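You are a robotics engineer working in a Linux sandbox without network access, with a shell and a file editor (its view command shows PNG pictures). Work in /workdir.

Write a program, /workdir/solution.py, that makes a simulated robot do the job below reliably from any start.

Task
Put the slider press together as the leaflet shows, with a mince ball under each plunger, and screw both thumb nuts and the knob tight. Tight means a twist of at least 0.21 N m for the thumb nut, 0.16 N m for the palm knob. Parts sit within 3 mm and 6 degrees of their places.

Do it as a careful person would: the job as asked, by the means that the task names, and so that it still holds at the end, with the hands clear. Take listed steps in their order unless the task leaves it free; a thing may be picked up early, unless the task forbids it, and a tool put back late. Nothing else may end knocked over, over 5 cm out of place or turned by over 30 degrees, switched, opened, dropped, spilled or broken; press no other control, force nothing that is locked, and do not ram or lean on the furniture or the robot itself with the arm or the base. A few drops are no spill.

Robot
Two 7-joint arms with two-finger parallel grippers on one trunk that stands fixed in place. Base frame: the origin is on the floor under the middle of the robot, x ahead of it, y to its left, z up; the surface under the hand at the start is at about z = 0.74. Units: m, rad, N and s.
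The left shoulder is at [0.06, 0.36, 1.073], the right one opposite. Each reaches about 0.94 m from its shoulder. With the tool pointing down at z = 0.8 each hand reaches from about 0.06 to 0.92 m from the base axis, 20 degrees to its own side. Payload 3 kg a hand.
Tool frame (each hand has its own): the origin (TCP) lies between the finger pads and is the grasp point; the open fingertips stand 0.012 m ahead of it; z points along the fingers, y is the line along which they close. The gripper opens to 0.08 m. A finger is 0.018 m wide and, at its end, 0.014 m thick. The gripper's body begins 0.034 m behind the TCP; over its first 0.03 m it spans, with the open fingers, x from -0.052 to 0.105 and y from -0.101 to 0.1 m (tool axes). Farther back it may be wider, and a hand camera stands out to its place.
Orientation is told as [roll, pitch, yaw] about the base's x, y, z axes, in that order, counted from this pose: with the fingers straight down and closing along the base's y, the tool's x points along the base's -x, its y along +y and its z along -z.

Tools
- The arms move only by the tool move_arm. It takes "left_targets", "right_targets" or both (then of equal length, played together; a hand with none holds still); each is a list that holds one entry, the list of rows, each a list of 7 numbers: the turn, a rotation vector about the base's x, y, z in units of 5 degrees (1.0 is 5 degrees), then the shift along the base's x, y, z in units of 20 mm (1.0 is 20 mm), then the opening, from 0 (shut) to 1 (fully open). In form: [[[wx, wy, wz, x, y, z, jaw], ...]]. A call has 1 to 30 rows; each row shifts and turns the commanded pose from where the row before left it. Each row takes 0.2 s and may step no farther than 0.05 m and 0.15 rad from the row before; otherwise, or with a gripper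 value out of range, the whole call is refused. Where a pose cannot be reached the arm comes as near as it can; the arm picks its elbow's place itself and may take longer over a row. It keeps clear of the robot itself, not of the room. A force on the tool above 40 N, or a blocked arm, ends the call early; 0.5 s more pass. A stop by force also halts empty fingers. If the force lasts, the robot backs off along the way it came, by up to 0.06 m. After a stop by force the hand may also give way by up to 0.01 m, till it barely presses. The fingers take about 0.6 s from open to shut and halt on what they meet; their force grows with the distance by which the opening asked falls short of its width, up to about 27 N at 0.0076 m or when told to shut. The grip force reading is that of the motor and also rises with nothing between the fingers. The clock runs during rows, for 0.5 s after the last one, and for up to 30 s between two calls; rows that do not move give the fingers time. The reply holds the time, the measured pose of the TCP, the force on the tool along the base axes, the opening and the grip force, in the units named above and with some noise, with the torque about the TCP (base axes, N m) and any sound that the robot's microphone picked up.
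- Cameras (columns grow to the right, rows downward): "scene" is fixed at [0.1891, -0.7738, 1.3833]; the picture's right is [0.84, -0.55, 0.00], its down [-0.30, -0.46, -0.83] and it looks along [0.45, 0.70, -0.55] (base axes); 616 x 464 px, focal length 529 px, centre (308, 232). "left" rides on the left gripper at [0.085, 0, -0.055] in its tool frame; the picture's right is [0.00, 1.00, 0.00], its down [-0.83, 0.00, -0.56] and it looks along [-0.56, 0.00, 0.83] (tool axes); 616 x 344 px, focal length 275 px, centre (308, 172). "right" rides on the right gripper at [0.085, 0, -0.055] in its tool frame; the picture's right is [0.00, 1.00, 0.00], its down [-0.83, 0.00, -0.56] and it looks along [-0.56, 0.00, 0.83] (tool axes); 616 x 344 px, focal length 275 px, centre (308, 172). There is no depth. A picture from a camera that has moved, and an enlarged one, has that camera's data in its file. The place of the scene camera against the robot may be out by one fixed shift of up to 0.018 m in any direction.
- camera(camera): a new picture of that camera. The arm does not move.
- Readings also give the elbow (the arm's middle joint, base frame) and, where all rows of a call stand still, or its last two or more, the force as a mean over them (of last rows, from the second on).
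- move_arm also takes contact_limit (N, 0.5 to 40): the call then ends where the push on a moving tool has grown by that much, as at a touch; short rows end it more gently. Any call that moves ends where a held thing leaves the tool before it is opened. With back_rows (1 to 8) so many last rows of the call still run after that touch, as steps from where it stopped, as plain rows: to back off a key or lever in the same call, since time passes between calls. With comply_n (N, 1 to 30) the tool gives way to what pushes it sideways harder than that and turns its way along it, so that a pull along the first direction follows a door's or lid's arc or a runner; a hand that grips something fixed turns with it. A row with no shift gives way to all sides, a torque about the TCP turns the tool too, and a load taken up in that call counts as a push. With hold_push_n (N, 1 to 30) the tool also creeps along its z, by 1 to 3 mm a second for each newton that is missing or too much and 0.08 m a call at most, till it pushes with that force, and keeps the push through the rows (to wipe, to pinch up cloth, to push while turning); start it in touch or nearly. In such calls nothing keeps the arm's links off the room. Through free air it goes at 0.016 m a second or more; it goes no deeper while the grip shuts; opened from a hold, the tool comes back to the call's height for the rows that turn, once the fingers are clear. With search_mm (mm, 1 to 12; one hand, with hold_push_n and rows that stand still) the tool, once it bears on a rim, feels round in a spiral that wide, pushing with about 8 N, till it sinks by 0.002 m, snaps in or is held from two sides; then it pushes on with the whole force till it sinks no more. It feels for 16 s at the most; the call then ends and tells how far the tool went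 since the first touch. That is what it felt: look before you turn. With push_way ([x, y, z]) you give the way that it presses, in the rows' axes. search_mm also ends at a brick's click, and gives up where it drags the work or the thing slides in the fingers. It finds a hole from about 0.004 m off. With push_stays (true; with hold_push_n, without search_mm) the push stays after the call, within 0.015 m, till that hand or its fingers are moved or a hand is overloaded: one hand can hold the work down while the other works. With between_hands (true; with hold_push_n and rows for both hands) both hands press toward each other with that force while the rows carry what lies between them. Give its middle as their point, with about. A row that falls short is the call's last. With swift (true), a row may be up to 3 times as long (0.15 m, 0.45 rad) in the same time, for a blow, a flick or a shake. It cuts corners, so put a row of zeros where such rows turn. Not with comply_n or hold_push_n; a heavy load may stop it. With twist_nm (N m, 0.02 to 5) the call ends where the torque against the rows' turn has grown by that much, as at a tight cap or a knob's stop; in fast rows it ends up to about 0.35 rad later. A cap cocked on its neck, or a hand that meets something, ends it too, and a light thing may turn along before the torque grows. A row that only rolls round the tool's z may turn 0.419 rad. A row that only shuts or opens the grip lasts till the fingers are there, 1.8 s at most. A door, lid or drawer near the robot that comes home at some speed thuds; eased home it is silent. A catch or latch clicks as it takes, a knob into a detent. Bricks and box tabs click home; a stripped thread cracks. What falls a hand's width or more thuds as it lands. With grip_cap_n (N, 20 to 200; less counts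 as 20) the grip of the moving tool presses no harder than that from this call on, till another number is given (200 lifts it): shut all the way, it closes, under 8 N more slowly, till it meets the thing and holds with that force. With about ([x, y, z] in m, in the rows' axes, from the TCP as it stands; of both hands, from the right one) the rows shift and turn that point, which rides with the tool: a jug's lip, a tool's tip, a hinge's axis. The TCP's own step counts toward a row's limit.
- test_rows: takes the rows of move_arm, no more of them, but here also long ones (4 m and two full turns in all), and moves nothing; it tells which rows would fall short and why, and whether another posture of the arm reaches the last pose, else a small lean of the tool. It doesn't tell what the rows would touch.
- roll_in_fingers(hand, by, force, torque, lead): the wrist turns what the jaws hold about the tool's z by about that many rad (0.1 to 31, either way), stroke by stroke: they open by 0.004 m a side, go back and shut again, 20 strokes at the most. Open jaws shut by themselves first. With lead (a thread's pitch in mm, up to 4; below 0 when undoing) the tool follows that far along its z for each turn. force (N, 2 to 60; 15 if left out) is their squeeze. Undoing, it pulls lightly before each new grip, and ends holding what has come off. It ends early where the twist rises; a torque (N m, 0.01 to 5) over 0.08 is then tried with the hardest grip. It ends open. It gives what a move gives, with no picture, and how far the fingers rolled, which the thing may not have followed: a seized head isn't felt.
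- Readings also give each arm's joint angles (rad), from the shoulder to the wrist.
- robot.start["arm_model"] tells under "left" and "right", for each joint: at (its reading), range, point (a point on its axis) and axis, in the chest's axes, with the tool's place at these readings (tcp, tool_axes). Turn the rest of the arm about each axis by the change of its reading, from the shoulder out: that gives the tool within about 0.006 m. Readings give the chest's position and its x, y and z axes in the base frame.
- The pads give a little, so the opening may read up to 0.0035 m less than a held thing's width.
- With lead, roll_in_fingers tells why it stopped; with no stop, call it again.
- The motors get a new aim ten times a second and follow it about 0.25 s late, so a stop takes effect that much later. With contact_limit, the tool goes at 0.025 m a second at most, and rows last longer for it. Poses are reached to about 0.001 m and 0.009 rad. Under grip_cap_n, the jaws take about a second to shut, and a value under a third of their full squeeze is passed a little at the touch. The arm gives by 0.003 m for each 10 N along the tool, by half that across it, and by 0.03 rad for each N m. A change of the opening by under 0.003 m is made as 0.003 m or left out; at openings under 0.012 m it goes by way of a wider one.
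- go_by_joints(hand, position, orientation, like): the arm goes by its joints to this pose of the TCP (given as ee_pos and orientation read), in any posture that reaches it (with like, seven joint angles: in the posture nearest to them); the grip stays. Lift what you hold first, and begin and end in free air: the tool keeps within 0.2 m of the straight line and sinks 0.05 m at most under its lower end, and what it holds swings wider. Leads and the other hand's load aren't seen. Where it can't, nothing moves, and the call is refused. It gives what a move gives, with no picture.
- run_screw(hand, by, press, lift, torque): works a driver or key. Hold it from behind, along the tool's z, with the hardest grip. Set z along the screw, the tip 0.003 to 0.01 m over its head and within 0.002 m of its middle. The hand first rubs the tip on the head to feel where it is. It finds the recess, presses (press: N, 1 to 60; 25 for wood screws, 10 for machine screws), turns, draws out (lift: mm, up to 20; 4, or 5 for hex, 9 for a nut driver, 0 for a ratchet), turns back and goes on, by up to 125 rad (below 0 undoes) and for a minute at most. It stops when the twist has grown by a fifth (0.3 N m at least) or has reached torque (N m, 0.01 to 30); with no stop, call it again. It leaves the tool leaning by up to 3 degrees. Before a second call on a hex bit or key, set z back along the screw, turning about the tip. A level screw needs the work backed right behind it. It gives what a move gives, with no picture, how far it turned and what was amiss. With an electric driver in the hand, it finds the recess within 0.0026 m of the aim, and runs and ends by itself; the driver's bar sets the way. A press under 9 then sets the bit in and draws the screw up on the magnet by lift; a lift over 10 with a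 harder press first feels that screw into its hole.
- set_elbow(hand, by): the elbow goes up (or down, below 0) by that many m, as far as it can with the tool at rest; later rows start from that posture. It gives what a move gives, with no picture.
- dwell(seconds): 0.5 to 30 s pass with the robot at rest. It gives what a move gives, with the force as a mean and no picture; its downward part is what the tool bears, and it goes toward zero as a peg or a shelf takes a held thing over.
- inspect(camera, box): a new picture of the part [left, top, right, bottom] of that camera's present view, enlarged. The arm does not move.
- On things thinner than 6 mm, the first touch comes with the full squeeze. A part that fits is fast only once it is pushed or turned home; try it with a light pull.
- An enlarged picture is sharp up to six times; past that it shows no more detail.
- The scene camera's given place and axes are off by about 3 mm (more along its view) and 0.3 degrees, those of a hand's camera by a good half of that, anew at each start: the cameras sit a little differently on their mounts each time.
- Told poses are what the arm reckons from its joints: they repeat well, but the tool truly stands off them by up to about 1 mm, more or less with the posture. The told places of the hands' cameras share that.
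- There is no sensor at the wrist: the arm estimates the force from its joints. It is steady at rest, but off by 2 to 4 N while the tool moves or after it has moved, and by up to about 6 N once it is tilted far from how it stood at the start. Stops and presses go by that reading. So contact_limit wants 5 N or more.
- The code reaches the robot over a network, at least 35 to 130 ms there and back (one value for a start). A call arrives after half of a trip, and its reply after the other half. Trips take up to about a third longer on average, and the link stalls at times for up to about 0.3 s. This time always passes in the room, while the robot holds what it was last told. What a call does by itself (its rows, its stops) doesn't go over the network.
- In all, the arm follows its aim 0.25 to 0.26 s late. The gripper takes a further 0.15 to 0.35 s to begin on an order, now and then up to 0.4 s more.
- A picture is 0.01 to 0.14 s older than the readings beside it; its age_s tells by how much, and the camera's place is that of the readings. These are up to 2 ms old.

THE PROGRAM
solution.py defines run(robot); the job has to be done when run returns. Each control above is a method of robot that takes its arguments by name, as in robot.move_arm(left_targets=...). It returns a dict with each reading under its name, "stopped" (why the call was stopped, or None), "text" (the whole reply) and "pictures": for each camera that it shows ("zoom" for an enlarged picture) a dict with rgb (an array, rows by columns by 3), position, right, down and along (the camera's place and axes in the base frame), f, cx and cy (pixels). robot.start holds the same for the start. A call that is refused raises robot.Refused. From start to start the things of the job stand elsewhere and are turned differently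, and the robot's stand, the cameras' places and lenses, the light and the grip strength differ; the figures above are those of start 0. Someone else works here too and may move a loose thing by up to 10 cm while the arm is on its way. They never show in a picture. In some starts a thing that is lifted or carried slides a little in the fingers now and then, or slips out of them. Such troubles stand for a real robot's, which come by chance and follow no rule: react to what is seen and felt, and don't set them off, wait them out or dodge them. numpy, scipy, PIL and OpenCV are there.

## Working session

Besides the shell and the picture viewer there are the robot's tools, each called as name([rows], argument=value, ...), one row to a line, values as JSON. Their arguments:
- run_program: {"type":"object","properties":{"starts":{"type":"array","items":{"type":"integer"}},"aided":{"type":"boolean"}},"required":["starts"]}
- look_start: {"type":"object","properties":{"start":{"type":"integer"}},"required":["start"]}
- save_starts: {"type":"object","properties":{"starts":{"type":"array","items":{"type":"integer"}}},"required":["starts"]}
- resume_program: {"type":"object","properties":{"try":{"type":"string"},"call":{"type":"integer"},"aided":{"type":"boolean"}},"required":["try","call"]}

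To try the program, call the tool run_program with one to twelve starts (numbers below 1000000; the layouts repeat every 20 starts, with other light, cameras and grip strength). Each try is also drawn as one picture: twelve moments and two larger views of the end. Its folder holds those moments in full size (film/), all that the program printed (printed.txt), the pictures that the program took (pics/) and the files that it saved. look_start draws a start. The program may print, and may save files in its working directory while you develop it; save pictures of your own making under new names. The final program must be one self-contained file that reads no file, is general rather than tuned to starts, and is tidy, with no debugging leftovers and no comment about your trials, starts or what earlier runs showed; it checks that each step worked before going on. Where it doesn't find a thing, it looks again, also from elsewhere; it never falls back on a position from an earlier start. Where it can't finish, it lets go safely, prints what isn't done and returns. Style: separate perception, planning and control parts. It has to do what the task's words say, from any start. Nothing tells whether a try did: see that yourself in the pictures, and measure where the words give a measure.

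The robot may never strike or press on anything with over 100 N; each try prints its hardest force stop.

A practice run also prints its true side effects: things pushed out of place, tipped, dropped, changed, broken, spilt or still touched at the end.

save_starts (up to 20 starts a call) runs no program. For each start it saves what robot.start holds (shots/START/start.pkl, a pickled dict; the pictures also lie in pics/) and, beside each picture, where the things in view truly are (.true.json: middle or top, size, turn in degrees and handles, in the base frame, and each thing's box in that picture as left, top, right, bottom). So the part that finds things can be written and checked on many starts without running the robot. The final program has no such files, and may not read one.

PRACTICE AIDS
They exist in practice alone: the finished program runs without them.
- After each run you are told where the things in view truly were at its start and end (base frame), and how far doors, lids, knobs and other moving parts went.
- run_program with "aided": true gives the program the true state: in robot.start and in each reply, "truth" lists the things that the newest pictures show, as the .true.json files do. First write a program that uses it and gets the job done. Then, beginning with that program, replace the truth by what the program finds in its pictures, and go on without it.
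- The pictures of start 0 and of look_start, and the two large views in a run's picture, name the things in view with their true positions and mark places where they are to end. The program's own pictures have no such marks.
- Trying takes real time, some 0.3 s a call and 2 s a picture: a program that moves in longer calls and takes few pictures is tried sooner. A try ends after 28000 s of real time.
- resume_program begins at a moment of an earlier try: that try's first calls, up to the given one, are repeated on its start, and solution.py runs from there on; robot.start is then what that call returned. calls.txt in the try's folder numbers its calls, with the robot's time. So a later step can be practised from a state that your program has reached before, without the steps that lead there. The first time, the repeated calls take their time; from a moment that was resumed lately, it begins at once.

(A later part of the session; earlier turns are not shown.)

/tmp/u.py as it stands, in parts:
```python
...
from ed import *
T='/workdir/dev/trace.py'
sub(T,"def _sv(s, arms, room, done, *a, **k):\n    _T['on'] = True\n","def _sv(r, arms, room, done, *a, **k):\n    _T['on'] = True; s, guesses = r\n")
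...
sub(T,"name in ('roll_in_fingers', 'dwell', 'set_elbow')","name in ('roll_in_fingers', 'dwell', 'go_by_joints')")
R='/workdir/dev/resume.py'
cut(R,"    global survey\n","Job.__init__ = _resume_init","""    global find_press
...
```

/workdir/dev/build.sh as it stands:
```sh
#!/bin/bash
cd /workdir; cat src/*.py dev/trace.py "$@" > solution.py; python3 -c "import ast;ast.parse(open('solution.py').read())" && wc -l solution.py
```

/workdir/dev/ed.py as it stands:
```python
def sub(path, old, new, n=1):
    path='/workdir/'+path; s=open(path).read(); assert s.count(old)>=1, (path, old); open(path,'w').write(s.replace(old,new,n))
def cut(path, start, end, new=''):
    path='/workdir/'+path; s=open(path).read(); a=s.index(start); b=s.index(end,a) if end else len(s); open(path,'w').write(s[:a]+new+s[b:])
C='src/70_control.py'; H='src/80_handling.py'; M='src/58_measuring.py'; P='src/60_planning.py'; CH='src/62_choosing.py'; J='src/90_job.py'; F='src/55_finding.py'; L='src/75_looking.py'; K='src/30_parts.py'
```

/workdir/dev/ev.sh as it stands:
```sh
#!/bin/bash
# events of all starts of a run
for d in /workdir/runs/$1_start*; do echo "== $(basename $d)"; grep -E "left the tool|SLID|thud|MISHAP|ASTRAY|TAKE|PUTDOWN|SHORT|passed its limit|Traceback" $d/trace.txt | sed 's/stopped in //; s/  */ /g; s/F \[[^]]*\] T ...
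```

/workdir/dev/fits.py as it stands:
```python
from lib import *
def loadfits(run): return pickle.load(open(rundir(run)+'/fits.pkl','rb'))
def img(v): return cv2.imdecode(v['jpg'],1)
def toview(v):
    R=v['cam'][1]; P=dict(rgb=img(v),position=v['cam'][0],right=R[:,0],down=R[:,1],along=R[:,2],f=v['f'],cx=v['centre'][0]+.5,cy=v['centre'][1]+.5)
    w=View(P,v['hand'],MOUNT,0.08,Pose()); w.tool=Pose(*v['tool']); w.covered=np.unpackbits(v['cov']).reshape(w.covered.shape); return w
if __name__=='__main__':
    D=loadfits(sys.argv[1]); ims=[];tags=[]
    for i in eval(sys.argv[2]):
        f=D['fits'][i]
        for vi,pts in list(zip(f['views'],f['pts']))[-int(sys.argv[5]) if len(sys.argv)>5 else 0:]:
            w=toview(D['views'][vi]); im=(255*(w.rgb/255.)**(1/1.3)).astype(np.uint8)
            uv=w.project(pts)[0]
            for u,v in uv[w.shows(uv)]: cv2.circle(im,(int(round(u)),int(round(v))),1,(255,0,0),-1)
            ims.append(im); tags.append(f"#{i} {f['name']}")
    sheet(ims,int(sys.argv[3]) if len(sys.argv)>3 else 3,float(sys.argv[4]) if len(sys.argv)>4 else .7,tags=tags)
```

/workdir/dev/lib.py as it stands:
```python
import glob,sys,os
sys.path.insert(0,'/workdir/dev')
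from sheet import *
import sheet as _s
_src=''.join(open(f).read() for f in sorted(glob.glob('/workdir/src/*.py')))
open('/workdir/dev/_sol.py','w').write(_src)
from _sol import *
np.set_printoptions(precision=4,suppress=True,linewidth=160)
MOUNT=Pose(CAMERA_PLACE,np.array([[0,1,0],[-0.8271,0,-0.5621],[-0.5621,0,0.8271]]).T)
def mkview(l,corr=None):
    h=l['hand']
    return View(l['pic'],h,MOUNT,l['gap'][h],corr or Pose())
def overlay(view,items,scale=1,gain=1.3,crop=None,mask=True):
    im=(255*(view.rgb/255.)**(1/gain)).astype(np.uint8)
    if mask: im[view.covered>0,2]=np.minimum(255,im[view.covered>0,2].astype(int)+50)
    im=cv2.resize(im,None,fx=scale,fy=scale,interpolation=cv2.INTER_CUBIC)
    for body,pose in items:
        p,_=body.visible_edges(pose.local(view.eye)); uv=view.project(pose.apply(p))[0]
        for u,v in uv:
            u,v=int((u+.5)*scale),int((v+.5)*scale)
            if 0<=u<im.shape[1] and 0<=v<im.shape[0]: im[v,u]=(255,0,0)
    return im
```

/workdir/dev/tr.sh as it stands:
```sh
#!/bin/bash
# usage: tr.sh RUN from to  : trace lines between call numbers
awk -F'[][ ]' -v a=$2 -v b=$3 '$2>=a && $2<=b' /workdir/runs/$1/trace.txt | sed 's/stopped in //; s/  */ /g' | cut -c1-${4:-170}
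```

```bash
cd /workdir/dev; sed -i "s#'/workdir/dev/trace.py'#'dev/trace.py'#; s#'/workdir/dev/resume.py'#'dev/resume.py'#" /tmp/u.py; python3 /tmp/u.py; export OMP_NUM_THREADS=1; (python3 pl2.py 21:4 21:5 21:8 21:9 21:10 20:1 > /tmp/a.txt 2>&1 &  python3 pl2.py 21:11 21:16 21:17 21:18 21:19 21:7 > /tmp/b.txt 2>&1; wait); cat /tmp/a.txt /tmp/b.txt
```

```text
21:4 [ 0.6368 -0.1389  0.74  ] disL disL disR(2,3.6)^30 [RESCUE bar l lean0 [ 0.52 -0.13]t0->[0.59 0.13]t0/0] rinL rinL rinR balR balR balR pluL pluL pluR sprR sprR^15 barL busL busR nutR nutR knoR t15/2.4
21:5 [ 0.6042 -0.0524  0.74  ] disL disL disL rinL rinL rinR balR balR balR pluL pluL pluL sprR sprR barR(5,13.4) busL busR nutL nutR knoR t17/1.9
21:8 [ 0.5846 -0.1138  0.74  ] disL disL disL rinL rinL rinR balR balR balR pluL pluL pluR sprR sprR barR(6,13.2) busL busR nutL nutR knoR t13/1.4
21:9 [ 0.5226 -0.0369  0.74  ] disL disL disL^15 [RESCUE bar l lean0 [ 0.41 -0.05]t0->[0.37 0.05]t0/0] rinL rinL rinR balR balR balR pluL^15 pluL pluL sprL sprR barL busL busR nutL nutR [DETOUR knob r lean15 [ 0.29 -0.28]t0->[ 0.33 -0.21]t0/0] knoR t20/1.4
21:10 [ 0.4887 -0.126   0.74  ] disL^15 disR disL [RESCUE bar l lean0 [ 0.36 -0.12]t0->[0.51 0.19]t0/0] rinL rinR rinL balR^30 balR balR pluL pluR pluL sprR sprR barL busR busL nutL [DETOUR nut r lean15 [ 0.28 -0.26]t0->[ 0.35 -0.25]t0/0] nutR knoR t16/2.0
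Traceback (most recent call last):
  File "/workdir/dev/pl2.py", line 38, in <module>
    sc,steps=scene_of(tag); print(tag,sc.base.p,play(sc,steps),flush=True)
             ~~~~~~~~^^^^^
  File "/workdir/dev/pl2.py", line 8, in scene_of
    S=loadfits(f'{r}:{s}')['surveys'][int(k[0]) if k else 0]
      ~~~~~~~~^^^^^^^^^^^^
  File "/workdir/dev/fits.py", line 2, in loadfits
    def loadfits(run): return pickle.load(open(rundir(run)+'/fits.pkl','rb'))
                                          ~~~~^^^^^^^^^^^^^^^^^^^^^^^^^^^^^^
FileNotFoundError: [Errno 2] No such file or directory: '/workdir/runs/020_start1/fits.pkl'
21:11 [ 0.5286 -0.0998  0.74  ] disL disL disL [RESCUE bar l lean15 [ 0.43 -0.12]t0->[0.41 0.19]t0/0] rinL rinL rinR balR^15 balR balR pluL pluL pluL^15 sprR sprR barL busL busR nutR nutR [DETOUR knob r lean15 [ 0.32 -0.32]t0->[ 0.37 -0.27]t0/0] knoR t12/1.7
21:16 [ 0.4762 -0.1307  0.74  ] disL disL disR [RESCUE bar l lean0 [ 0.37 -0.16]t0->[0.27 0.15]t0/0] rinL rinL rinR balR(4,1.7)^30 balR balR pluL pluL pluR sprR sprR barR busL [DETOUR bush l lean0 [ 0.27 -0.18]t0->[ 0.31 -0.15]t0/0] busR nutL nutR [DETOUR knob r lean30 [ 0.28 -0.32]t0->[ 0.27 -0.25]t0/0] knoL t14/2.0
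21:17 [ 0.4573 -0.0225  0.74  ] disL^30 disL disL [RESCUE bar l lean0 [0.34 0.08]t0->[0.31 0.17]t0/0] rinL rinL rinL balR balR balR pluL pluL pluL^30 sprR sprR barL(5,13.8) busL busR nutL nutR [DETOUR knob r lean30 [ 0.28 -0.37]t0->[ 0.35 -0.45]t0/0] knoR t12/1.3
21:18 [ 0.6127 -0.0632  0.74  ] disL^15 disL disR rinL rinL rinR balR balR balR pluL pluL pluL sprR sprR barR(3,13.3) busL busR nutL nutR knoR t16/3.3
21:19 [ 0.5435 -0.0064  0.74  ] disL disL^15 disL [RESCUE bar l lean0 [ 0.43 -0.02]t0->[0.39 0.03]t0/0] rinL rinL rinL balR balR balR pluL pluL pluL^15 sprR sprR barL busR busL nutR nutL [DETOUR knob r lean15 [ 0.31 -0.34]t0->[ 0.35 -0.43]t0/0] knoR t11/1.3
Traceback (most recent call last):
  File "/workdir/dev/pl2.py", line 38, in <module>
    sc,steps=scene_of(tag); print(tag,sc.base.p,play(sc,steps),flush=True)
             ~~~~~~~~^^^^^
  File "/workdir/dev/pl2.py", line 8, in scene_of
    S=loadfits(f'{r}:{s}')['surveys'][int(k[0]) if k else 0]
      ~~~~~~~~^^^^^^^^^^^^
  File "/workdir/dev/fits.py", line 2, in loadfits
    def loadfits(run): return pickle.load(open(rundir(run)+'/fits.pkl','rb'))
                                          ~~~~^^^^^^^^^^^^^^^^^^^^^^^^^^^^^^
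FileNotFoundError: [Errno 2] No such file or directory: '/workdir/runs/021_start7/fits.pkl'
```

```bash
cd /workdir; dev/build.sh
```

```text
2473 solution.py
```

run_program(starts=[1,7,2,3], aided=true)

```text
start 1: the program ran to its end; ended at 1342 s after 659 calls; force stops 0; side effects: none; picture: runs/024_start1/film.png
truly, at the start (base frame, m): press base middle [0.519, -0.141, 0.817], turned -89.0 degrees; lifter disc middle [0.53, 0.074, 0.746], turned -71.0 degrees; mould ring middle [0.801, 0.086, 0.773], turned -6.0 degrees; mince ball middle [0.705, -0.432, 0.76], turned -102.0 degrees; plunger middle [0.309, 0.212, 0.761], turned 18.0 degrees; lifter disc middle [0.421, 0.15, 0.746], turned 80.0 degrees; mould ring middle [0.614, 0.094, 0.773], turned -82.0 degrees; mince ball middle [0.501, -0.438, 0.765], turned -18.0 degrees; plunger middle [0.639, -0.028, 0.761], turned -96.0 degrees; lifter disc middle [0.423, 0.298, 0.746], turned 117.0 degrees; mould ring middle [0.524, 0.317, 0.773], turned -96.0 degrees; mince ball middle [0.683, -0.196, 0.76], turned -106.0 degrees; plunger middle [0.522, 0.198, 0.761], turned -123.0 degrees; press bar middle [0.425, -0.143, 0.753], turned -89.0 degrees; press spring middle [0.64, -0.578, 0.789], turned 152.0 degrees; guide bush middle [0.363, -0.148, 0.75], turned -77.0 degrees
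truly, at the end (base frame, m): press base middle [0.519, -0.141, 0.817], turned -89.0 degrees; mould ring middle [0.519, -0.141, 0.791], turned -27.0 degrees; plunger middle [0.516, -0.061, 0.831], turned -147.0 degrees; mould ring middle [0.521, -0.221, 0.791], turned -59.0 degrees; plunger middle [0.521, -0.221, 0.831], turned -88.0 degrees; mould ring middle [0.517, -0.061, 0.791], turned -147.0 degrees; plunger middle [0.519, -0.14, 0.831], turned -145.0 degrees; press bar middle [0.519, -0.141, 0.869], turned -89.0 degrees; guide bush middle [0.521, -0.276, 0.868], turned -105.0 degrees; press spring middle [0.522, -0.278, 0.807], turned 18.0 degrees; thumb nut middle [0.522, -0.276, 0.887], turned 127.0 degrees; palm knob middle [0.519, -0.141, 0.892], turned 37.0 degrees; mince plate middle [0.468, -0.455, 0.747], turned 84.0 degrees; peg holder middle [0.615, -0.43, 0.758], turned -90.0 degrees
The press is put together.

start 7: the program ran to its end; ended at 1218 s after 637 calls; force stops 0; side effects: none; picture: runs/024_start7/film.png
truly, at the start (base frame, m): press base middle [0.583, -0.074, 0.817], turned -97.0 degrees; lifter disc middle [0.436, 0.179, 0.746], turned -136.0 degrees; mould ring middle [0.744, 0.139, 0.773], turned -165.0 degrees; mince ball middle [0.684, -0.462, 0.76], turned -44.0 degrees; plunger middle [0.369, -0.083, 0.761], turned -176.0 degrees; lifter disc middle [0.623, 0.193, 0.746], turned -3.0 degrees; mould ring middle [0.748, -0.062, 0.773], turned -77.0 degrees; mince ball middle [0.468, -0.382, 0.765], turned -132.0 degrees; plunger middle [0.385, 0.288, 0.761], turned 81.0 degrees; lifter disc middle [0.467, 0.368, 0.746], turned 152.0 degrees; mould ring middle [0.603, 0.283, 0.773], turned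 20.0 degrees; mince ball middle [0.375, -0.322, 0.76], turned 174.0 degrees; plunger middle [0.577, 0.437, 0.761], turned -5.0 degrees; press bar middle [0.472, -0.057, 0.753], turned -90.0 degrees; press spring middle [0.584, -0.354, 0.763], turned -91.0 degrees; guide bush middle [0.372, 0.006, 0.75], turned 25.0 degrees
truly, at the end (base frame, m): press base middle [0.583, -0.074, 0.817], turned -98.0 degrees; mould ring middle [0.594, 0.006, 0.791], turned 143.0 degrees; plunger middle [0.573, -0.152, 0.831], turned -169.0 degrees; mould ring middle [0.572, -0.152, 0.791], turned -47.0 degrees; plunger middle [0.594, 0.006, 0.831], turned 29.0 degrees; mould ring middle [0.582, -0.074, 0.791], turned -10.0 degrees; plunger middle [0.582, -0.073, 0.831], turned -49.0 degrees; press bar middle [0.583, -0.073, 0.869], turned -98.0 degrees; press spring middle [0.603, 0.06, 0.807], turned 180.0 degrees; guide bush middle [0.565, -0.207, 0.868], turned -3.0 degrees; press spring middle [0.565, -0.208, 0.807], turned -97.0 degrees; thumb nut middle [0.565, -0.207, 0.887], turned -61.0 degrees; palm knob middle [0.583, -0.073, 0.892], turned 22.0 degrees; mince plate middle [0.515, -0.35, 0.747], turned 90.0 degrees
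The press is put together.

start 2: the program ran to its end; ended at 1816 s after 900 calls; force stops 0; side effects: none; picture: runs/024_start2/film.png
truly, at the start (base frame, m): press base middle [0.552, -0.137, 0.817], turned -101.0 degrees; lifter disc middle [0.272, 0.101, 0.746], turned 102.0 degrees; mould ring middle [0.59, 0.075, 0.773], turned 90.0 degrees; mince ball middle [0.523, -0.342, 0.76], turned 3.0 degrees; plunger middle [0.682, -0.103, 0.761], turned 103.0 degrees; mould ring middle [0.754, 0.186, 0.773], turned 89.0 degrees; mince ball middle [0.683, -0.336, 0.76], turned 160.0 degrees; plunger middle [0.636, 0.152, 0.761], turned -90.0 degrees; lifter disc middle [0.371, 0.209, 0.746], turned 178.0 degrees; mould ring middle [0.465, 0.143, 0.773], turned -37.0 degrees; mince ball middle [0.491, -0.607, 0.76], turned 122.0 degrees; plunger middle [0.52, 0.375, 0.761], turned 52.0 degrees; press bar middle [0.388, -0.183, 0.753], turned -89.0 degrees; press spring middle [0.708, -0.462, 0.789], turned -41.0 degrees; guide bush middle [0.314, -0.307, 0.75], turned 42.0 degrees; press spring middle [0.686, -0.26, 0.789], turned -49.0 degrees
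truly, at the end (base frame, m): press base middle [0.551, -0.136, 0.817], turned -101.0 degrees; mould ring middle [0.536, -0.214, 0.791], turned 101.0 degrees; plunger middle [0.536, -0.213, 0.831], turned 8.0 degrees; mould ring middle [0.55, -0.137, 0.791], turned 56.0 degrees; plunger middle [0.551, -0.137, 0.831], turned -116.0 degrees; mould ring middle [0.567, -0.058, 0.791], turned -92.0 degrees; plunger middle [0.567, -0.058, 0.831], turned -21.0 degrees; press bar middle [0.55, -0.137, 0.869], turned -101.0 degrees; press spring middle [0.577, -0.005, 0.807], turned 9.0 degrees; guide bush middle [0.524, -0.269, 0.868], turned -21.0 degrees; press spring middle [0.523, -0.27, 0.807], turned -51.0 degrees; guide bush middle [0.577, -0.004, 0.868], turned 95.0 degrees; thumb nut middle [0.524, -0.268, 0.887], turned -17.0 degrees; thumb nut middle [0.577, -0.004, 0.887], turned 161.0 degrees; palm knob middle [0.55, -0.137, 0.892], turned -131.0 degrees; mince plate middle [0.465, -0.45, 0.747], turned 90.0 degrees
Looking again: the mould ring is not where it was.
Looking again: the thumb nut does not sit in its place.
Looking again: the thumb nut does not sit in its place.
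Looking again: the thumb nut does not sit in its place.
Looking again: the palm knob does not sit in its place.
The press is put together.

start 3: the program ran to its end; ended at 392 s after 291 calls; force stops 0; side effects: sp ball1 is still touched; picture: runs/024_start3/film.png
truly, at the start (base frame, m): press base middle [0.634, -0.055, 0.817], turned -95.0 degrees; lifter disc middle [0.402, 0.205, 0.746], turned 114.0 degrees; mould ring middle [0.777, 0.237, 0.773], turned -82.0 degrees; mince ball middle [0.603, -0.522, 0.76], turned -116.0 degrees; plunger middle [0.772, 0.001, 0.761], turned -176.0 degrees; lifter disc middle [0.548, 0.272, 0.746], turned 47.0 degrees; mould ring middle [0.779, 0.397, 0.773], turned 113.0 degrees; mince ball middle [0.497, -0.362, 0.766], turned 45.0 degrees; plunger middle [0.642, 0.228, 0.761], turned 33.0 degrees; lifter disc middle [0.463, 0.349, 0.746], turned 98.0 degrees; mould ring middle [0.602, 0.472, 0.773], turned -136.0 degrees; mince ball middle [0.391, -0.159, 0.76], turned 65.0 degrees; plunger middle [0.459, 0.129, 0.761], turned -91.0 degrees; press bar middle [0.517, -0.077, 0.753], turned -86.0 degrees; press spring middle [0.741, -0.132, 0.789], turned 115.0 degrees; guide bush middle [0.444, -0.008, 0.75], turned 43.0 degrees
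truly, at the end (base frame, m): press base middle [0.634, -0.055, 0.817], turned -95.0 degrees; mould ring middle [0.626, -0.135, 0.791], turned -20.0 degrees; mince ball middle [0.632, -0.054, 0.79], turned -69.0 degrees; plunger middle [0.772, 0.001, 0.761], turned -176.0 degrees; lifter disc middle [0.633, -0.055, 0.764], turned 19.0 degrees; mould ring middle [0.808, 0.322, 0.77], turned -163.0 degrees; mince ball middle [0.64, 0.025, 0.884], turned -20.0 degrees; plunger middle [0.642, 0.228, 0.761], turned 33.0 degrees; lifter disc middle [0.642, 0.024, 0.764], turned 40.0 degrees; mould ring middle [0.634, -0.055, 0.791], turned 175.0 degrees; plunger middle [0.459, 0.129, 0.761], turned -91.0 degrees; press bar middle [0.533, 0.174, 0.753], turned -86.0 degrees; press spring middle [0.741, -0.132, 0.789], turned 115.0 degrees; guide bush middle [0.444, -0.008, 0.75], turned 43.0 degrees; press spring middle [0.748, -0.181, 0.789], turned -22.0 degrees; guide bush middle [0.733, -0.079, 0.75], turned -54.0 degrees
Looking again: the left arm did not get where it was sent.
Looking again: the place for the mince ball is not where it was.
CRASH 
    ~~~~~~~~~~~~~~~^^
  File "solution.py", line 2319, in free_hands
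    self.handler.put_down(arm)
    ~~~~~~~~~~~~~~~~~~~~~^^^^^
  File "solution.py", line 2436, in new
    if before: before(*a, **k)
               ~~~~~~^^^^^^^^^
TypeError: <lambda>() missing 1 required positional argument: 'p'
```

```bash
cd /workdir; dev/ev.sh 024 14 170; grep -c SWING runs/024_*/trace.txt; grep END runs/024_*/trace.txt
```

```text
== 024_start1
[117 179] TAKE bar left [ 425. -142. 740.] yaw-90 lean0
[129 200] PUTDOWN bar (array([430., 190.]), 0)
[232 325] TAKE ball right [ 685. -196.9 740. ] yaw15 lean0
[245 343] move r [ 683.9 -195.5 28. ] gap38.6 gf3 row 4 (right hand): the held thing left the tool
[391 523] TAKE spring right [ 642.5 -364.8 754.6] yaw2 lean20
[404 540] PUTDOWN spring (array([ 690., -370.]), np.int64(0))
[425 571] TAKE spring right [ 690. -370. 740.] yaw-0 lean0
[444 590] SLID [ 1.7 1.4 102.5] tilt1.0
[614 1128] TAKE knob right [ 298.4 -314.6 740. ] yaw7 lean15
[623 1139] PUTDOWN knob (array([ 390., -310.]), 0)
[631 1146] TAKE knob right [ 390.4 -310.2 737.9] yaw7 lean0
[648 1162] SLID [ 0.3 0.5 32.5] tilt1.3
== 024_start2
[164 224] TAKE ring left [465.6 145.7 740. ] yaw-30 lean0
[168 233] MISHAP the mould ring is not where it was
[269 359] TAKE ball right [ 524.2 -341.3 740. ] yaw45 lean0
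[286 378] SLID [-1.7 -0.1 28.7] tilt1.0
[376 484] TAKE spring right [ 686.8 -259.8 740. ] yaw13 lean0
[396 509] SLID [-0. 1. 99.] tilt0.3
[405 522] TAKE spring right [ 709.6 -460.6 740. ] yaw-7 lean0
[424 543] SLID [-0.2 0.4 98.1] tilt0.1
[543 672] TAKE bush right [ 315. -308.9 740. ] yaw-180 lean15
[558 696] PUTDOWN bush (array([ 350., -270.]), 0)
[633 955] TAKE nut left [343.9 65.3 740. ] yaw-45 lean0
[662 1148] ASTRAY nut 
[662 1148] MISHAP the thumb nut does not sit in its place
[695 1195] TAKE nut left [577. -4.6 879.1] yaw-34 lean0
== 024_start3
[114 159] TAKE bar left [517.2 -75.8 740. ] yaw-86 lean0
[125 172] PUTDOWN bar (array([530., 170.]), 0)
[183 243] TAKE ring left [776.7 395.9 740. ] yaw-0 lean0
[196 262] move l [785.2 398.5 226. ] gap9.9 gf0 row 5 (left hand): the held thing left the tool heard: thud
[196 262] MISHAP the left arm did not get where it was sent
[225 302] TAKE ball right [ 602.5 -521.5 740. ] yaw-15 lean0
[237 326] move r [ 604.8 -523.5 27.4] gap37.6 gf19 row 4 (right hand): the held thing left the tool
[276 370] TAKE ball right [ 495.9 -361.1 746.2] yaw-0 lean0
[283 383] move r [ 498.2 -362.7 33.3] gap38.0 gf18 row 4 (right hand): the held thing left the tool
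[290 390] MISHAP the place for the mince ball is not where it was
[291 392] Traceback (most recent call last):
== 024_start7
[112 149] TAKE bar left [472.8 -57.2 740. ] yaw-90 lean0
[123 160] PUTDOWN bar (array([ 430., -110.]), 0)
[375 452] TAKE spring right [ 534.9 -353.1 756.5] yaw178 lean25
[393 474] PUTDOWN spring (array([ 630., -430.]), 0)
runs/024_start1/trace.txt:8
runs/024_start2/trace.txt:11
runs/024_start3/trace.txt:1
runs/024_start7/trace.txt:3
runs/024_start1/trace.txt:[659 1342] END elbow 0.4241
runs/024_start2/trace.txt:[900 1816] END elbow 0.423
runs/024_start3/trace.txt:[291 392] END elbow 0.3992
runs/024_start7/trace.txt:[637 1218] END elbow 0.4032
```

```bash
cd /workdir; dev/tr.sh 024_start2 633 760 190 | head -70; echo; dev/tr.sh 024_start3 225 291 170 | grep -v "fit#.*part" | head -70
```

```text
[633 955] fit#137 part nut sup0.73 n269 d [ 0.2 1.2 -0.7] rot [-0. -1.7 -0. ]
[633 955] SEATED nut 
[633 955] TAKE nut left [343.9 65.3 740. ] yaw-45 lean0
[637 962] fit#138 part nut sup0.75 n267 d [ 1.8 -0. -3.6] rot [0. 0. 0.]
[639 966] move l [341.6 63.8 19.7] F [ 0.7 -0.9 1.3] Tz0.17 gap45.3 gf0 
[639 966] feel short-0.2 drift [ 0.3 -0.5 -16.6]
[640 966] fit#139 part nut sup0.63 n557 d [-0.2 0. 0.8] rot [0. 0. 0.]
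[641 967] move l [341.6 63.7 19.9] F [ 0.7 -0.9 1.3] Tz0.15 gap31.0 gf35 
[642 967] fit#140 held nut sup0.68 n184 d [ 0.1 -0.4 0.1] rot [-0.1 -0. 0. ]
[642 967] fit#141 held nut sup0.68 n184 d [0. 0. 0.] rot [-0.1 0. -0. ]
[643 969] move l [341.3 63.3 39.1] F [ 0.2 -1.1 -2.6] Tz0.22 gap31.0 gf35 
[643 969] INSERT nut 0.135
[648 973] fit#142 mark sup0.56 n163 d [-1.2 4.1 -0.1] rot [0. 0. 0.]
[649 973] fit#143 held nut sup0.81 n185 d [0. 0. 0.1] rot [ 0.1 0. -0. ]
[651 976] lineup 2 [-0.1 -0.4 5.4] [ 0.4 -0. -0.2] yaw-33
[652 977] move l [577.5 -4.9 173.8] F [ 0.8 -2.6 0.4] Tz0.37 gap31.0 gf35 row 4 (left hand): TOUCH
[652 977] feel short8.7 drift [-0.3 0.2 -7.7]
[653 980] twist short0.3
[654 982] move l [576. -3.6 165.4] F [ 1. -0.5 1.3] Tz0.15 gap39.4 gf0 
[657 984] lineup 3 [ 0. -0.1 -1. ] [-0.1 0.1 0.9] yaw-34
[658 1054] roll l [577.2 -4.2 160. ] F [-0.3 -1.3 0. ] Tz0.30 gap47.7 gf0 fingers rolled: 19.548 strokes: 7
[659 1120] roll l [577. -4.9 157.1] F [ 0.2 -2.7 -0.3] Tz0.16 gap47.7 gf0 fingers rolled: 15.708 strokes: 6
[660 1146] roll l [577. -4.6 156.7] F [ 1.3 -2.4 0. ] Tz0.35 gap47.7 gf0 the twist at the wrist rose to the torque asked for fingers rolled: 2.356 strokes: 3
[662 1148] fit#144 part nut sup0.80 n267 d [ 1.3 0. -3.4] rot [ 0.4 -1.8 -0. ]
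[662 1148] ASTRAY nut 
[662 1148] MISHAP the thumb nut does not sit in its place
[663 1148] SWING 1
[664 1150] go_b l [577. -4.1 200.5] F [ 0.3 -1.8 -0.1] Tz0.09 gap47.7 gf0 
[674 1164] SWING 2
[675 1166] go_b l [356.6 366. 351.7] F [ 0.3 -2.8 -0.3] Tz0.04 gap79.7 gf0 
[676 1168] go_b l [356.4 366. 351.6] F [ 0.2 -2.2 -0.6] Tz-0.01 gap79.7 gf0 
[686 1178] SURVEY base [ 551.1 -137.1 740.6] 78.9 missing {'nut': 1} [] guesses []
[686 1178] STUDY nut [577. -4.6 887.6]
[695 1195] STUDIED (array([577. , -4.6, 887.6]), 0, '')
[695 1195] TAKE nut left [577. -4.6 879.1] yaw-34 lean0
[696 1196] SWING 2
[697 1197] go_b r [595.4 -15. 252.4] F [-1. 1. 0.3] Tz0.06 gap80.0 gf0 
[698 1198] go_b r [595.2 -14.8 252.9] F [-0.6 0.7 0.1] Tz-0.08 gap80.0 gf0 
[702 1208] fit#145 part nut sup0.69 n268 d [ 2.1 2.8 -3.1] rot [0. 0. 0.]
[704 1212] move l [577.2 -3.4 158.8] F [-0.4 -0.7 -0.6] Tz0.16 gap45.6 gf0 
[704 1212] feel short0.2 drift [ 0.3 0.2 -17.8]
[705 1212] fit#146 part nut sup0.62 n557 d [0. 0. 0.8] rot [0. 0. 0.]
[707 1214] lineup 2 [ 0.4 0.2 -0.6] [ 0.3 -0.2 -0.3] yaw-34
[708 1215] move l [576. -3.6 157.5] F [-1.4 -3.5 -0.3] Tz0.22 gap30.7 gf35 
[709 1215] fit#147 held nut sup0.64 n182 d [0. 0.2 0. ] rot [ 0.2 -0. 0. ]
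[709 1215] fit#148 held nut sup0.64 n182 d [ 0. -0. 0.] rot [ 0. 0. -0.]
[710 1217] move l [576.3 -3.2 157.5] F [ 0. -1.3 -0.7] Tz0.19 gap39.7 gf0 
[713 1220] lineup 3 [-0. -0.2 -0.1] [ 0.2 -0.2 -0. ] yaw-34
[714 1274] roll l [576.8 -3.5 159.3] F [ 0.8 -1.2 -0.3] Tz0.14 gap47.7 gf0 the twist at the wrist rose to the torque asked for fingers rolled: 10.873 strokes: 6
[716 1276] fit#149 part nut sup0.75 n271 d [ 4.1 2. -3. ] rot [ 0.5 -1.6 -0. ]
[716 1276] ASTRAY nut 
[716 1276] MISHAP the thumb nut does not sit in its place
[723 1286] SWING 4
[724 1288] go_b r [ 474.1 -120.5 351.6] F [-0.6 0.5 0.5] Tz-0.07 gap80.0 gf0 
[725 1289] go_b r [ 474.1 -120.7 351.5] F [-1.5 0.3 0.4] Tz0.06 gap80.0 gf0 
[726 1290] go_b r [ 474.1 -120.7 351.7] F [-1.8 1. 0.6] Tz-0.10 gap80.0 gf0 
[727 1291] go_b r [ 474.1 -120.6 351.6] F [-0.9 0.7 0.4] Tz-0.18 gap80.0 gf0 
[730 1293] SWING 1
[731 1296] go_b l [333.1 358.2 351.5] F [ 1.8 -1.9 -1. ] Tz0.14 gap79.7 gf0 
[741 1306] SURVEY base [ 551.2 -136.5 740.6] 78.9 missing {'nut': 1} [] guesses []
[741 1306] STUDY nut [577.3 -4.1 887.6]
[750 1322] STUDIED (array([577.3, -4.1, 887.6]), 0, '')
[750 1322] TAKE nut left [577.3 -4.1 879.1] yaw-34 lean0
[754 1333] fit#150 part nut sup0.72 n268 d [ 2.8 2.5 -3.5] rot [0. 0. 0.]
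[756 1336] move l [575.1 -3.5 159.9] F [-0.4 -2. 1.8] Tz0.14 gap45.6 gf0 
[756 1336] feel short0.4 drift [ 0.2 -0.4 -16.9]
[757 1336] fit#151 part nut sup0.60 n558 d [ 0.4 -0.2 0.7] rot [0. 0. 0.]
[759 1338] lineup 2 [-0.9 -0.7 -0.1] [0.2 0.1 0.1] yaw-34
[760 1340] move l [575. -2.8 158.1] F [ 3. -2.6 -0.2] Tz0.37 gap30.4 gf35 

[225 302] STUDIED (array([640.9, 24.8, 790.9]), 0, 'true-[ -6.9 -79.8 0.1] tilt0')
[225 302] TAKE ball right [ 602.5 -521.5 740. ] yaw-15 lean0
[226 307] SWING 1
[227 308] go_b l [654.3 41.7 154.2] F [-0.1 -0.3 0.1] Tz0.06 gap79.9 gf0 
[233 321] move r [ 604.7 -523.4 27.3] F [-0.2 0.4 -0.5] Tz0.12 gap55.1 gf0 
[233 321] feel short0.2 drift [ 0.2 0.4 -36. ]
[236 324] move r [ 604.8 -523.5 27.3] F [-0.2 0.2 -0.3] Tz-0.08 gap44.2 gf0 
[237 326] move r [ 604.8 -523.5 27.4] F [-0.1 0.3 -0.3] Tz-0.08 gap37.6 gf19 row 4 (right hand): the held thing left the tool
[238 326] fit#47 held ball sup0.53 n110 d [-0.4 -2. -0.5] rot [ 0. 0. -0.]
[239 327] move r [ 604.4 -523.8 46.8] F [ 0.5 -0.2 -1.1] Tz-0.07 gap37.6 gf19 
[239 327] INSERT ball 0.0
[244 333] fit#48 mark sup0.57 n866 d [-0.7 0.6 -0.2] rot [0. 0. 0.]
[245 333] fit#49 held ball sup0.57 n119 d [-0.2 -0.5 -0.3] rot [0. 0. 0.]
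[247 336] lineup 2 [-0.2 0.4 6.2] [-0.1 0.2 0.3] yaw32
[248 337] move r [633.9 -52.8 99. ] F [-1.2 0.3 -0.6] Tz0.23 gap37.6 gf18 
[248 337] feel short-0.2 drift [ 0.1 0. -22.3]
[249 338] move r [633.9 -52.9 99.1] F [-1.3 0.1 -0.2] Tz0.23 gap45.5 gf0 
[251 340] SEATED ball true-[-1.7 -0.1 -0.6] tilt0
[251 340] TAKE ball right [ 390.4 -158.4 740. ] yaw30 lean0
[256 350] move r [ 391.7 -157.7 27.2] F [-0.6 0.7 -0.3] Tz0.18 gap55.4 gf0 
[256 350] feel short0.1 drift [ -0.5 -0.1 -33.3]
[259 354] move r [ 391.7 -157.7 27.2] F [-0.5 0.8 -0.2] Tz0.18 gap43.9 gf0 
[261 356] move r [ 391.7 -157.7 27.2] F [-0.3 0.5 -0.2] Tz0.19 gap42.9 gf0 
[263 358] fit#52 held ball sup0.63 n119 d [-0.2 0.8 -0.2] rot [ 0. -0. -0.]
[264 360] move r [ 391.6 -157.9 46.7] F [-0.3 0.7 -1.8] Tz-0.15 gap39.3 gf4 
[264 360] INSERT ball -0.08
[269 364] fit#53 mark sup0.80 n874 d [ 1. -0.7 0.1] rot [0. 0. 0.]
[270 364] fit#54 held ball sup0.59 n118 d [-0.1 -0.1 -0.1] rot [-0. -0. -0.]
[272 366] lineup 2 [-0.4 -0.3 5.7] [-0.1 0.2 -0.2] yaw55
[273 368] move r [ 626.9 -134.7 99.8] F [-0.2 -0.2 -0.4] Tz0.24 gap39.3 gf4 
[273 368] feel short0.7 drift [ 0.5 0.1 -20.5]
[274 369] move r [ 626.9 -134.7 99.8] F [-0.5 -0.3 -0.1] Tz0.23 gap47.5 gf0 
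[276 370] SEATED ball true-[-0.3 -1.1 -0.5] tilt0
[276 370] TAKE ball right [ 495.9 -361.1 746.2] yaw-0 lean0
[281 382] move r [ 498.1 -362.7 33.1] F [-0.4 -0.4 0.6] Tz0.23 gap55.4 gf0 
[281 382] feel short-0.5 drift [ 0. -0.8 -35.1]
[283 383] move r [ 498.2 -362.7 33.3] F [-0.2 -0.3 0.5] Tz0.22 gap38.0 gf18 row 4 (right hand): the held thing left the tool
[284 383] fit#57 held ball sup0.63 n115 d [-0.1 0.1 -0.1] rot [ 0. 0. -0.]
[285 385] move r [ 498.4 -362.6 53.1] F [-0.5 0.3 -0.5] Tz-0.10 gap38.0 gf18 
[285 385] INSERT ball 0.08
[290 390] fit#58 mark sup0.11 n771 d [-5.3 2.9 -0.1] rot [0. 0. 0.]
[290 390] MISHAP the place for the mince ball is not where it was
[291 392] move r [641. 23.6 151.1] F [-0.4 0.6 0.3] Tz-0.05 gap38.0 gf17 
[291 392] Traceback (most recent call last):
[291 392] END elbow 0.3992
```

```bash
cd /workdir; python3 dev/fits.py 24:2 "[137,138,139,144,145,149]" 3 0.8 1; grep -n "NUT = \|KNOB = " -A2 dev/src_ctx2/30_parts.py; grep -E "part (nut|knob)" runs/024_start*/trace.txt | cut -c10-140 | head -60
```

```text
60:NUT = part("thumb nut", width=31.3, hold=16, shape=Lathe(
61-    [(4.2, 0), (10, 0), (10, 5), (14.9, 5), (15.7, 5.8), (15.7, 16.2), (14.9, 17), (5, 17), (4.2, 16.2), (4.2, 0)],
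62-    creases=(1, 4, 5, 6, 7, 8)))
63:KNOB = part("palm knob", width=44, hold=33, shape=Lathe(
64-    [(0, 0), (12, 0), (12, 13), (22, 25), (22, 36), (20.8, 38.4), (18.3, 40.2), (12, 42.6), (0, 44)],
65-    creases=(1,), smooth=range(3, 8)))
start1/trace.txt:[555 729]     fit#128 part nut sup0.76 n271 d [ 0.4 -0.9 -1.9] rot [0. 0. 0.]
start1/trace.txt:[558 732]     fit#129 part nut sup0.64 n561 d [-0.4 -0.   1.1] rot [0. 0. 0.]
start1/trace.txt:[581 913]     fit#134 part nut sup0.77 n267 d [ 0.4  0.2 -2.1] rot [-0.  -2.3 -0. ]
start1/trace.txt:[588 928]     fit#135 part nut sup0.78 n268 d [ 1.9  1.  -3.2] rot [0. 0. 0.]
start1/trace.txt:[591 932]     fit#136 part nut sup0.61 n557 d [-0.4 -0.   1.5] rot [0. 0. 0.]
start1/trace.txt:[614 1128]     fit#141 part nut sup0.77 n268 d [ 2.2 -0.1 -3. ] rot [ 0.2 -1.5 -0. ]
start1/trace.txt:[617 1132]     fit#142 part knob sup0.92 n148 d [-1.5 -0.1  1.8] rot [0. 0. 0.]
start1/trace.txt:[620 1135]     fit#143 part knob sup0.85 n305 d [ 0.1 -0.1 -0.7] rot [0. 0. 0.]
start1/trace.txt:[631 1146]     fit#147 part knob sup0.93 n143 d [-0.5 -0.5  1.1] rot [0. 0. 0.]
start1/trace.txt:[634 1148]     fit#148 part knob sup0.94 n163 d [-0.6 -0.1  0.2] rot [0. 0. 0.]
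start1/trace.txt:[637 1152]     fit#149 part knob sup0.78 n384 d [ 0.4 -0.1 -1.2] rot [0. 0. 0.]
start1/trace.txt:[658 1338]     fit#156 part knob sup0.88 n146 d [-0.   0.7  0.9] rot [ 0.5 -0.2 -0. ]
start2/trace.txt:[609 752]     fit#131 part nut sup0.74 n268 d [ 1.5  0.1 -1.2] rot [0. 0. 0.]
start2/trace.txt:[612 754]     fit#132 part nut sup0.55 n558 d [-0.8  0.2  1.6] rot [0. 0. 0.]
start2/trace.txt:[633 955]     fit#137 part nut sup0.73 n269 d [ 0.2  1.2 -0.7] rot [-0.  -1.7 -0. ]
start2/trace.txt:[637 962]     fit#138 part nut sup0.75 n267 d [ 1.8 -0.  -3.6] rot [0. 0. 0.]
start2/trace.txt:[640 966]     fit#139 part nut sup0.63 n557 d [-0.2  0.   0.8] rot [0. 0. 0.]
start2/trace.txt:[662 1148]     fit#144 part nut sup0.80 n267 d [ 1.3  0.  -3.4] rot [ 0.4 -1.8 -0. ]
start2/trace.txt:[702 1208]     fit#145 part nut sup0.69 n268 d [ 2.1  2.8 -3.1] rot [0. 0. 0.]
start2/trace.txt:[705 1212]     fit#146 part nut sup0.62 n557 d [0.  0.  0.8] rot [0. 0. 0.]
start2/trace.txt:[716 1276]     fit#149 part nut sup0.75 n271 d [ 4.1  2.  -3. ] rot [ 0.5 -1.6 -0. ]
start2/trace.txt:[754 1333]     fit#150 part nut sup0.72 n268 d [ 2.8  2.5 -3.5] rot [0. 0. 0.]
start2/trace.txt:[757 1336]     fit#151 part nut sup0.60 n558 d [ 0.4 -0.2  0.7] rot [0. 0. 0.]
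start2/trace.txt:[770 1412]     fit#154 part nut sup0.78 n271 d [ 4.1  1.3 -3.2] rot [ 0.1 -1.6 -0. ]
start2/trace.txt:[810 1472]     fit#155 part nut sup0.72 n268 d [ 3.3  1.7 -3.5] rot [0. 0. 0.]
start2/trace.txt:[813 1475]     fit#156 part nut sup0.63 n556 d [ 0.7 -0.   0.7] rot [0. 0. 0.]
start2/trace.txt:[826 1538]     fit#159 part nut sup0.74 n271 d [ 0.4  2.  -2.9] rot [-0.1 -1.8 -0. ]
start2/trace.txt:[832 1548]     fit#160 part knob sup0.86 n162 d [-2.6 -0.5  4. ] rot [0. 0. 0.]
start2/trace.txt:[835 1553]     fit#161 part knob sup0.69 n385 d [0.  0.  0.1] rot [0. 0. 0.]
start2/trace.txt:[853 1742]     fit#166 part knob sup0.89 n148 d [-1.5  0.5  3. ] rot [-0.1  1.   0. ]
start2/trace.txt:[885 1786]     fit#167 part knob sup0.97 n141 d [0.7 1.4 0.5] rot [0. 0. 0.]
start2/trace.txt:[888 1789]     fit#168 part knob sup0.81 n380 d [ 0.4 -0.1 -1.1] rot [0. 0. 0.]
start2/trace.txt:[899 1812]     fit#171 part knob sup0.97 n149 d [1.5 1.  0.2] rot [-0.1  0.6  0. ]
start7/trace.txt:[551 649]     fit#127 part nut sup0.76 n274 d [ 1.5  1.2 -1.4] rot [0. 0. 0.]
start7/trace.txt:[554 652]     fit#128 part nut sup0.56 n562 d [-0.8 -0.1  1.8] rot [0. 0. 0.]
start7/trace.txt:[576 825]     fit#133 part nut sup0.72 n272 d [ 1.1  0.4 -2.1] rot [-0.2 -1.6 -0. ]
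start7/trace.txt:[579 832]     fit#134 part nut sup0.74 n269 d [ 1.8  1.2 -1.3] rot [0. 0. 0.]
start7/trace.txt:[582 835]     fit#135 part nut sup0.56 n556 d [-0.6 -0.   1.8] rot [0. 0. 0.]
start7/trace.txt:[603 1008]     fit#140 part nut sup0.81 n268 d [ 2.2  0.2 -2.9] rot [ 0.4 -1.9 -0. ]
start7/trace.txt:[610 1021]     fit#141 part knob sup0.76 n171 d [-1.6  0.6  1.9] rot [0. 0. 0.]
start7/trace.txt:[613 1025]     fit#142 part knob sup0.70 n370 d [-0.2 -0.2  0. ] rot [0. 0. 0.]
start7/trace.txt:[636 1214]     fit#147 part knob sup0.86 n147 d [-1.2  0.3  1.4] rot [-0.3  0.2  0. ]
```

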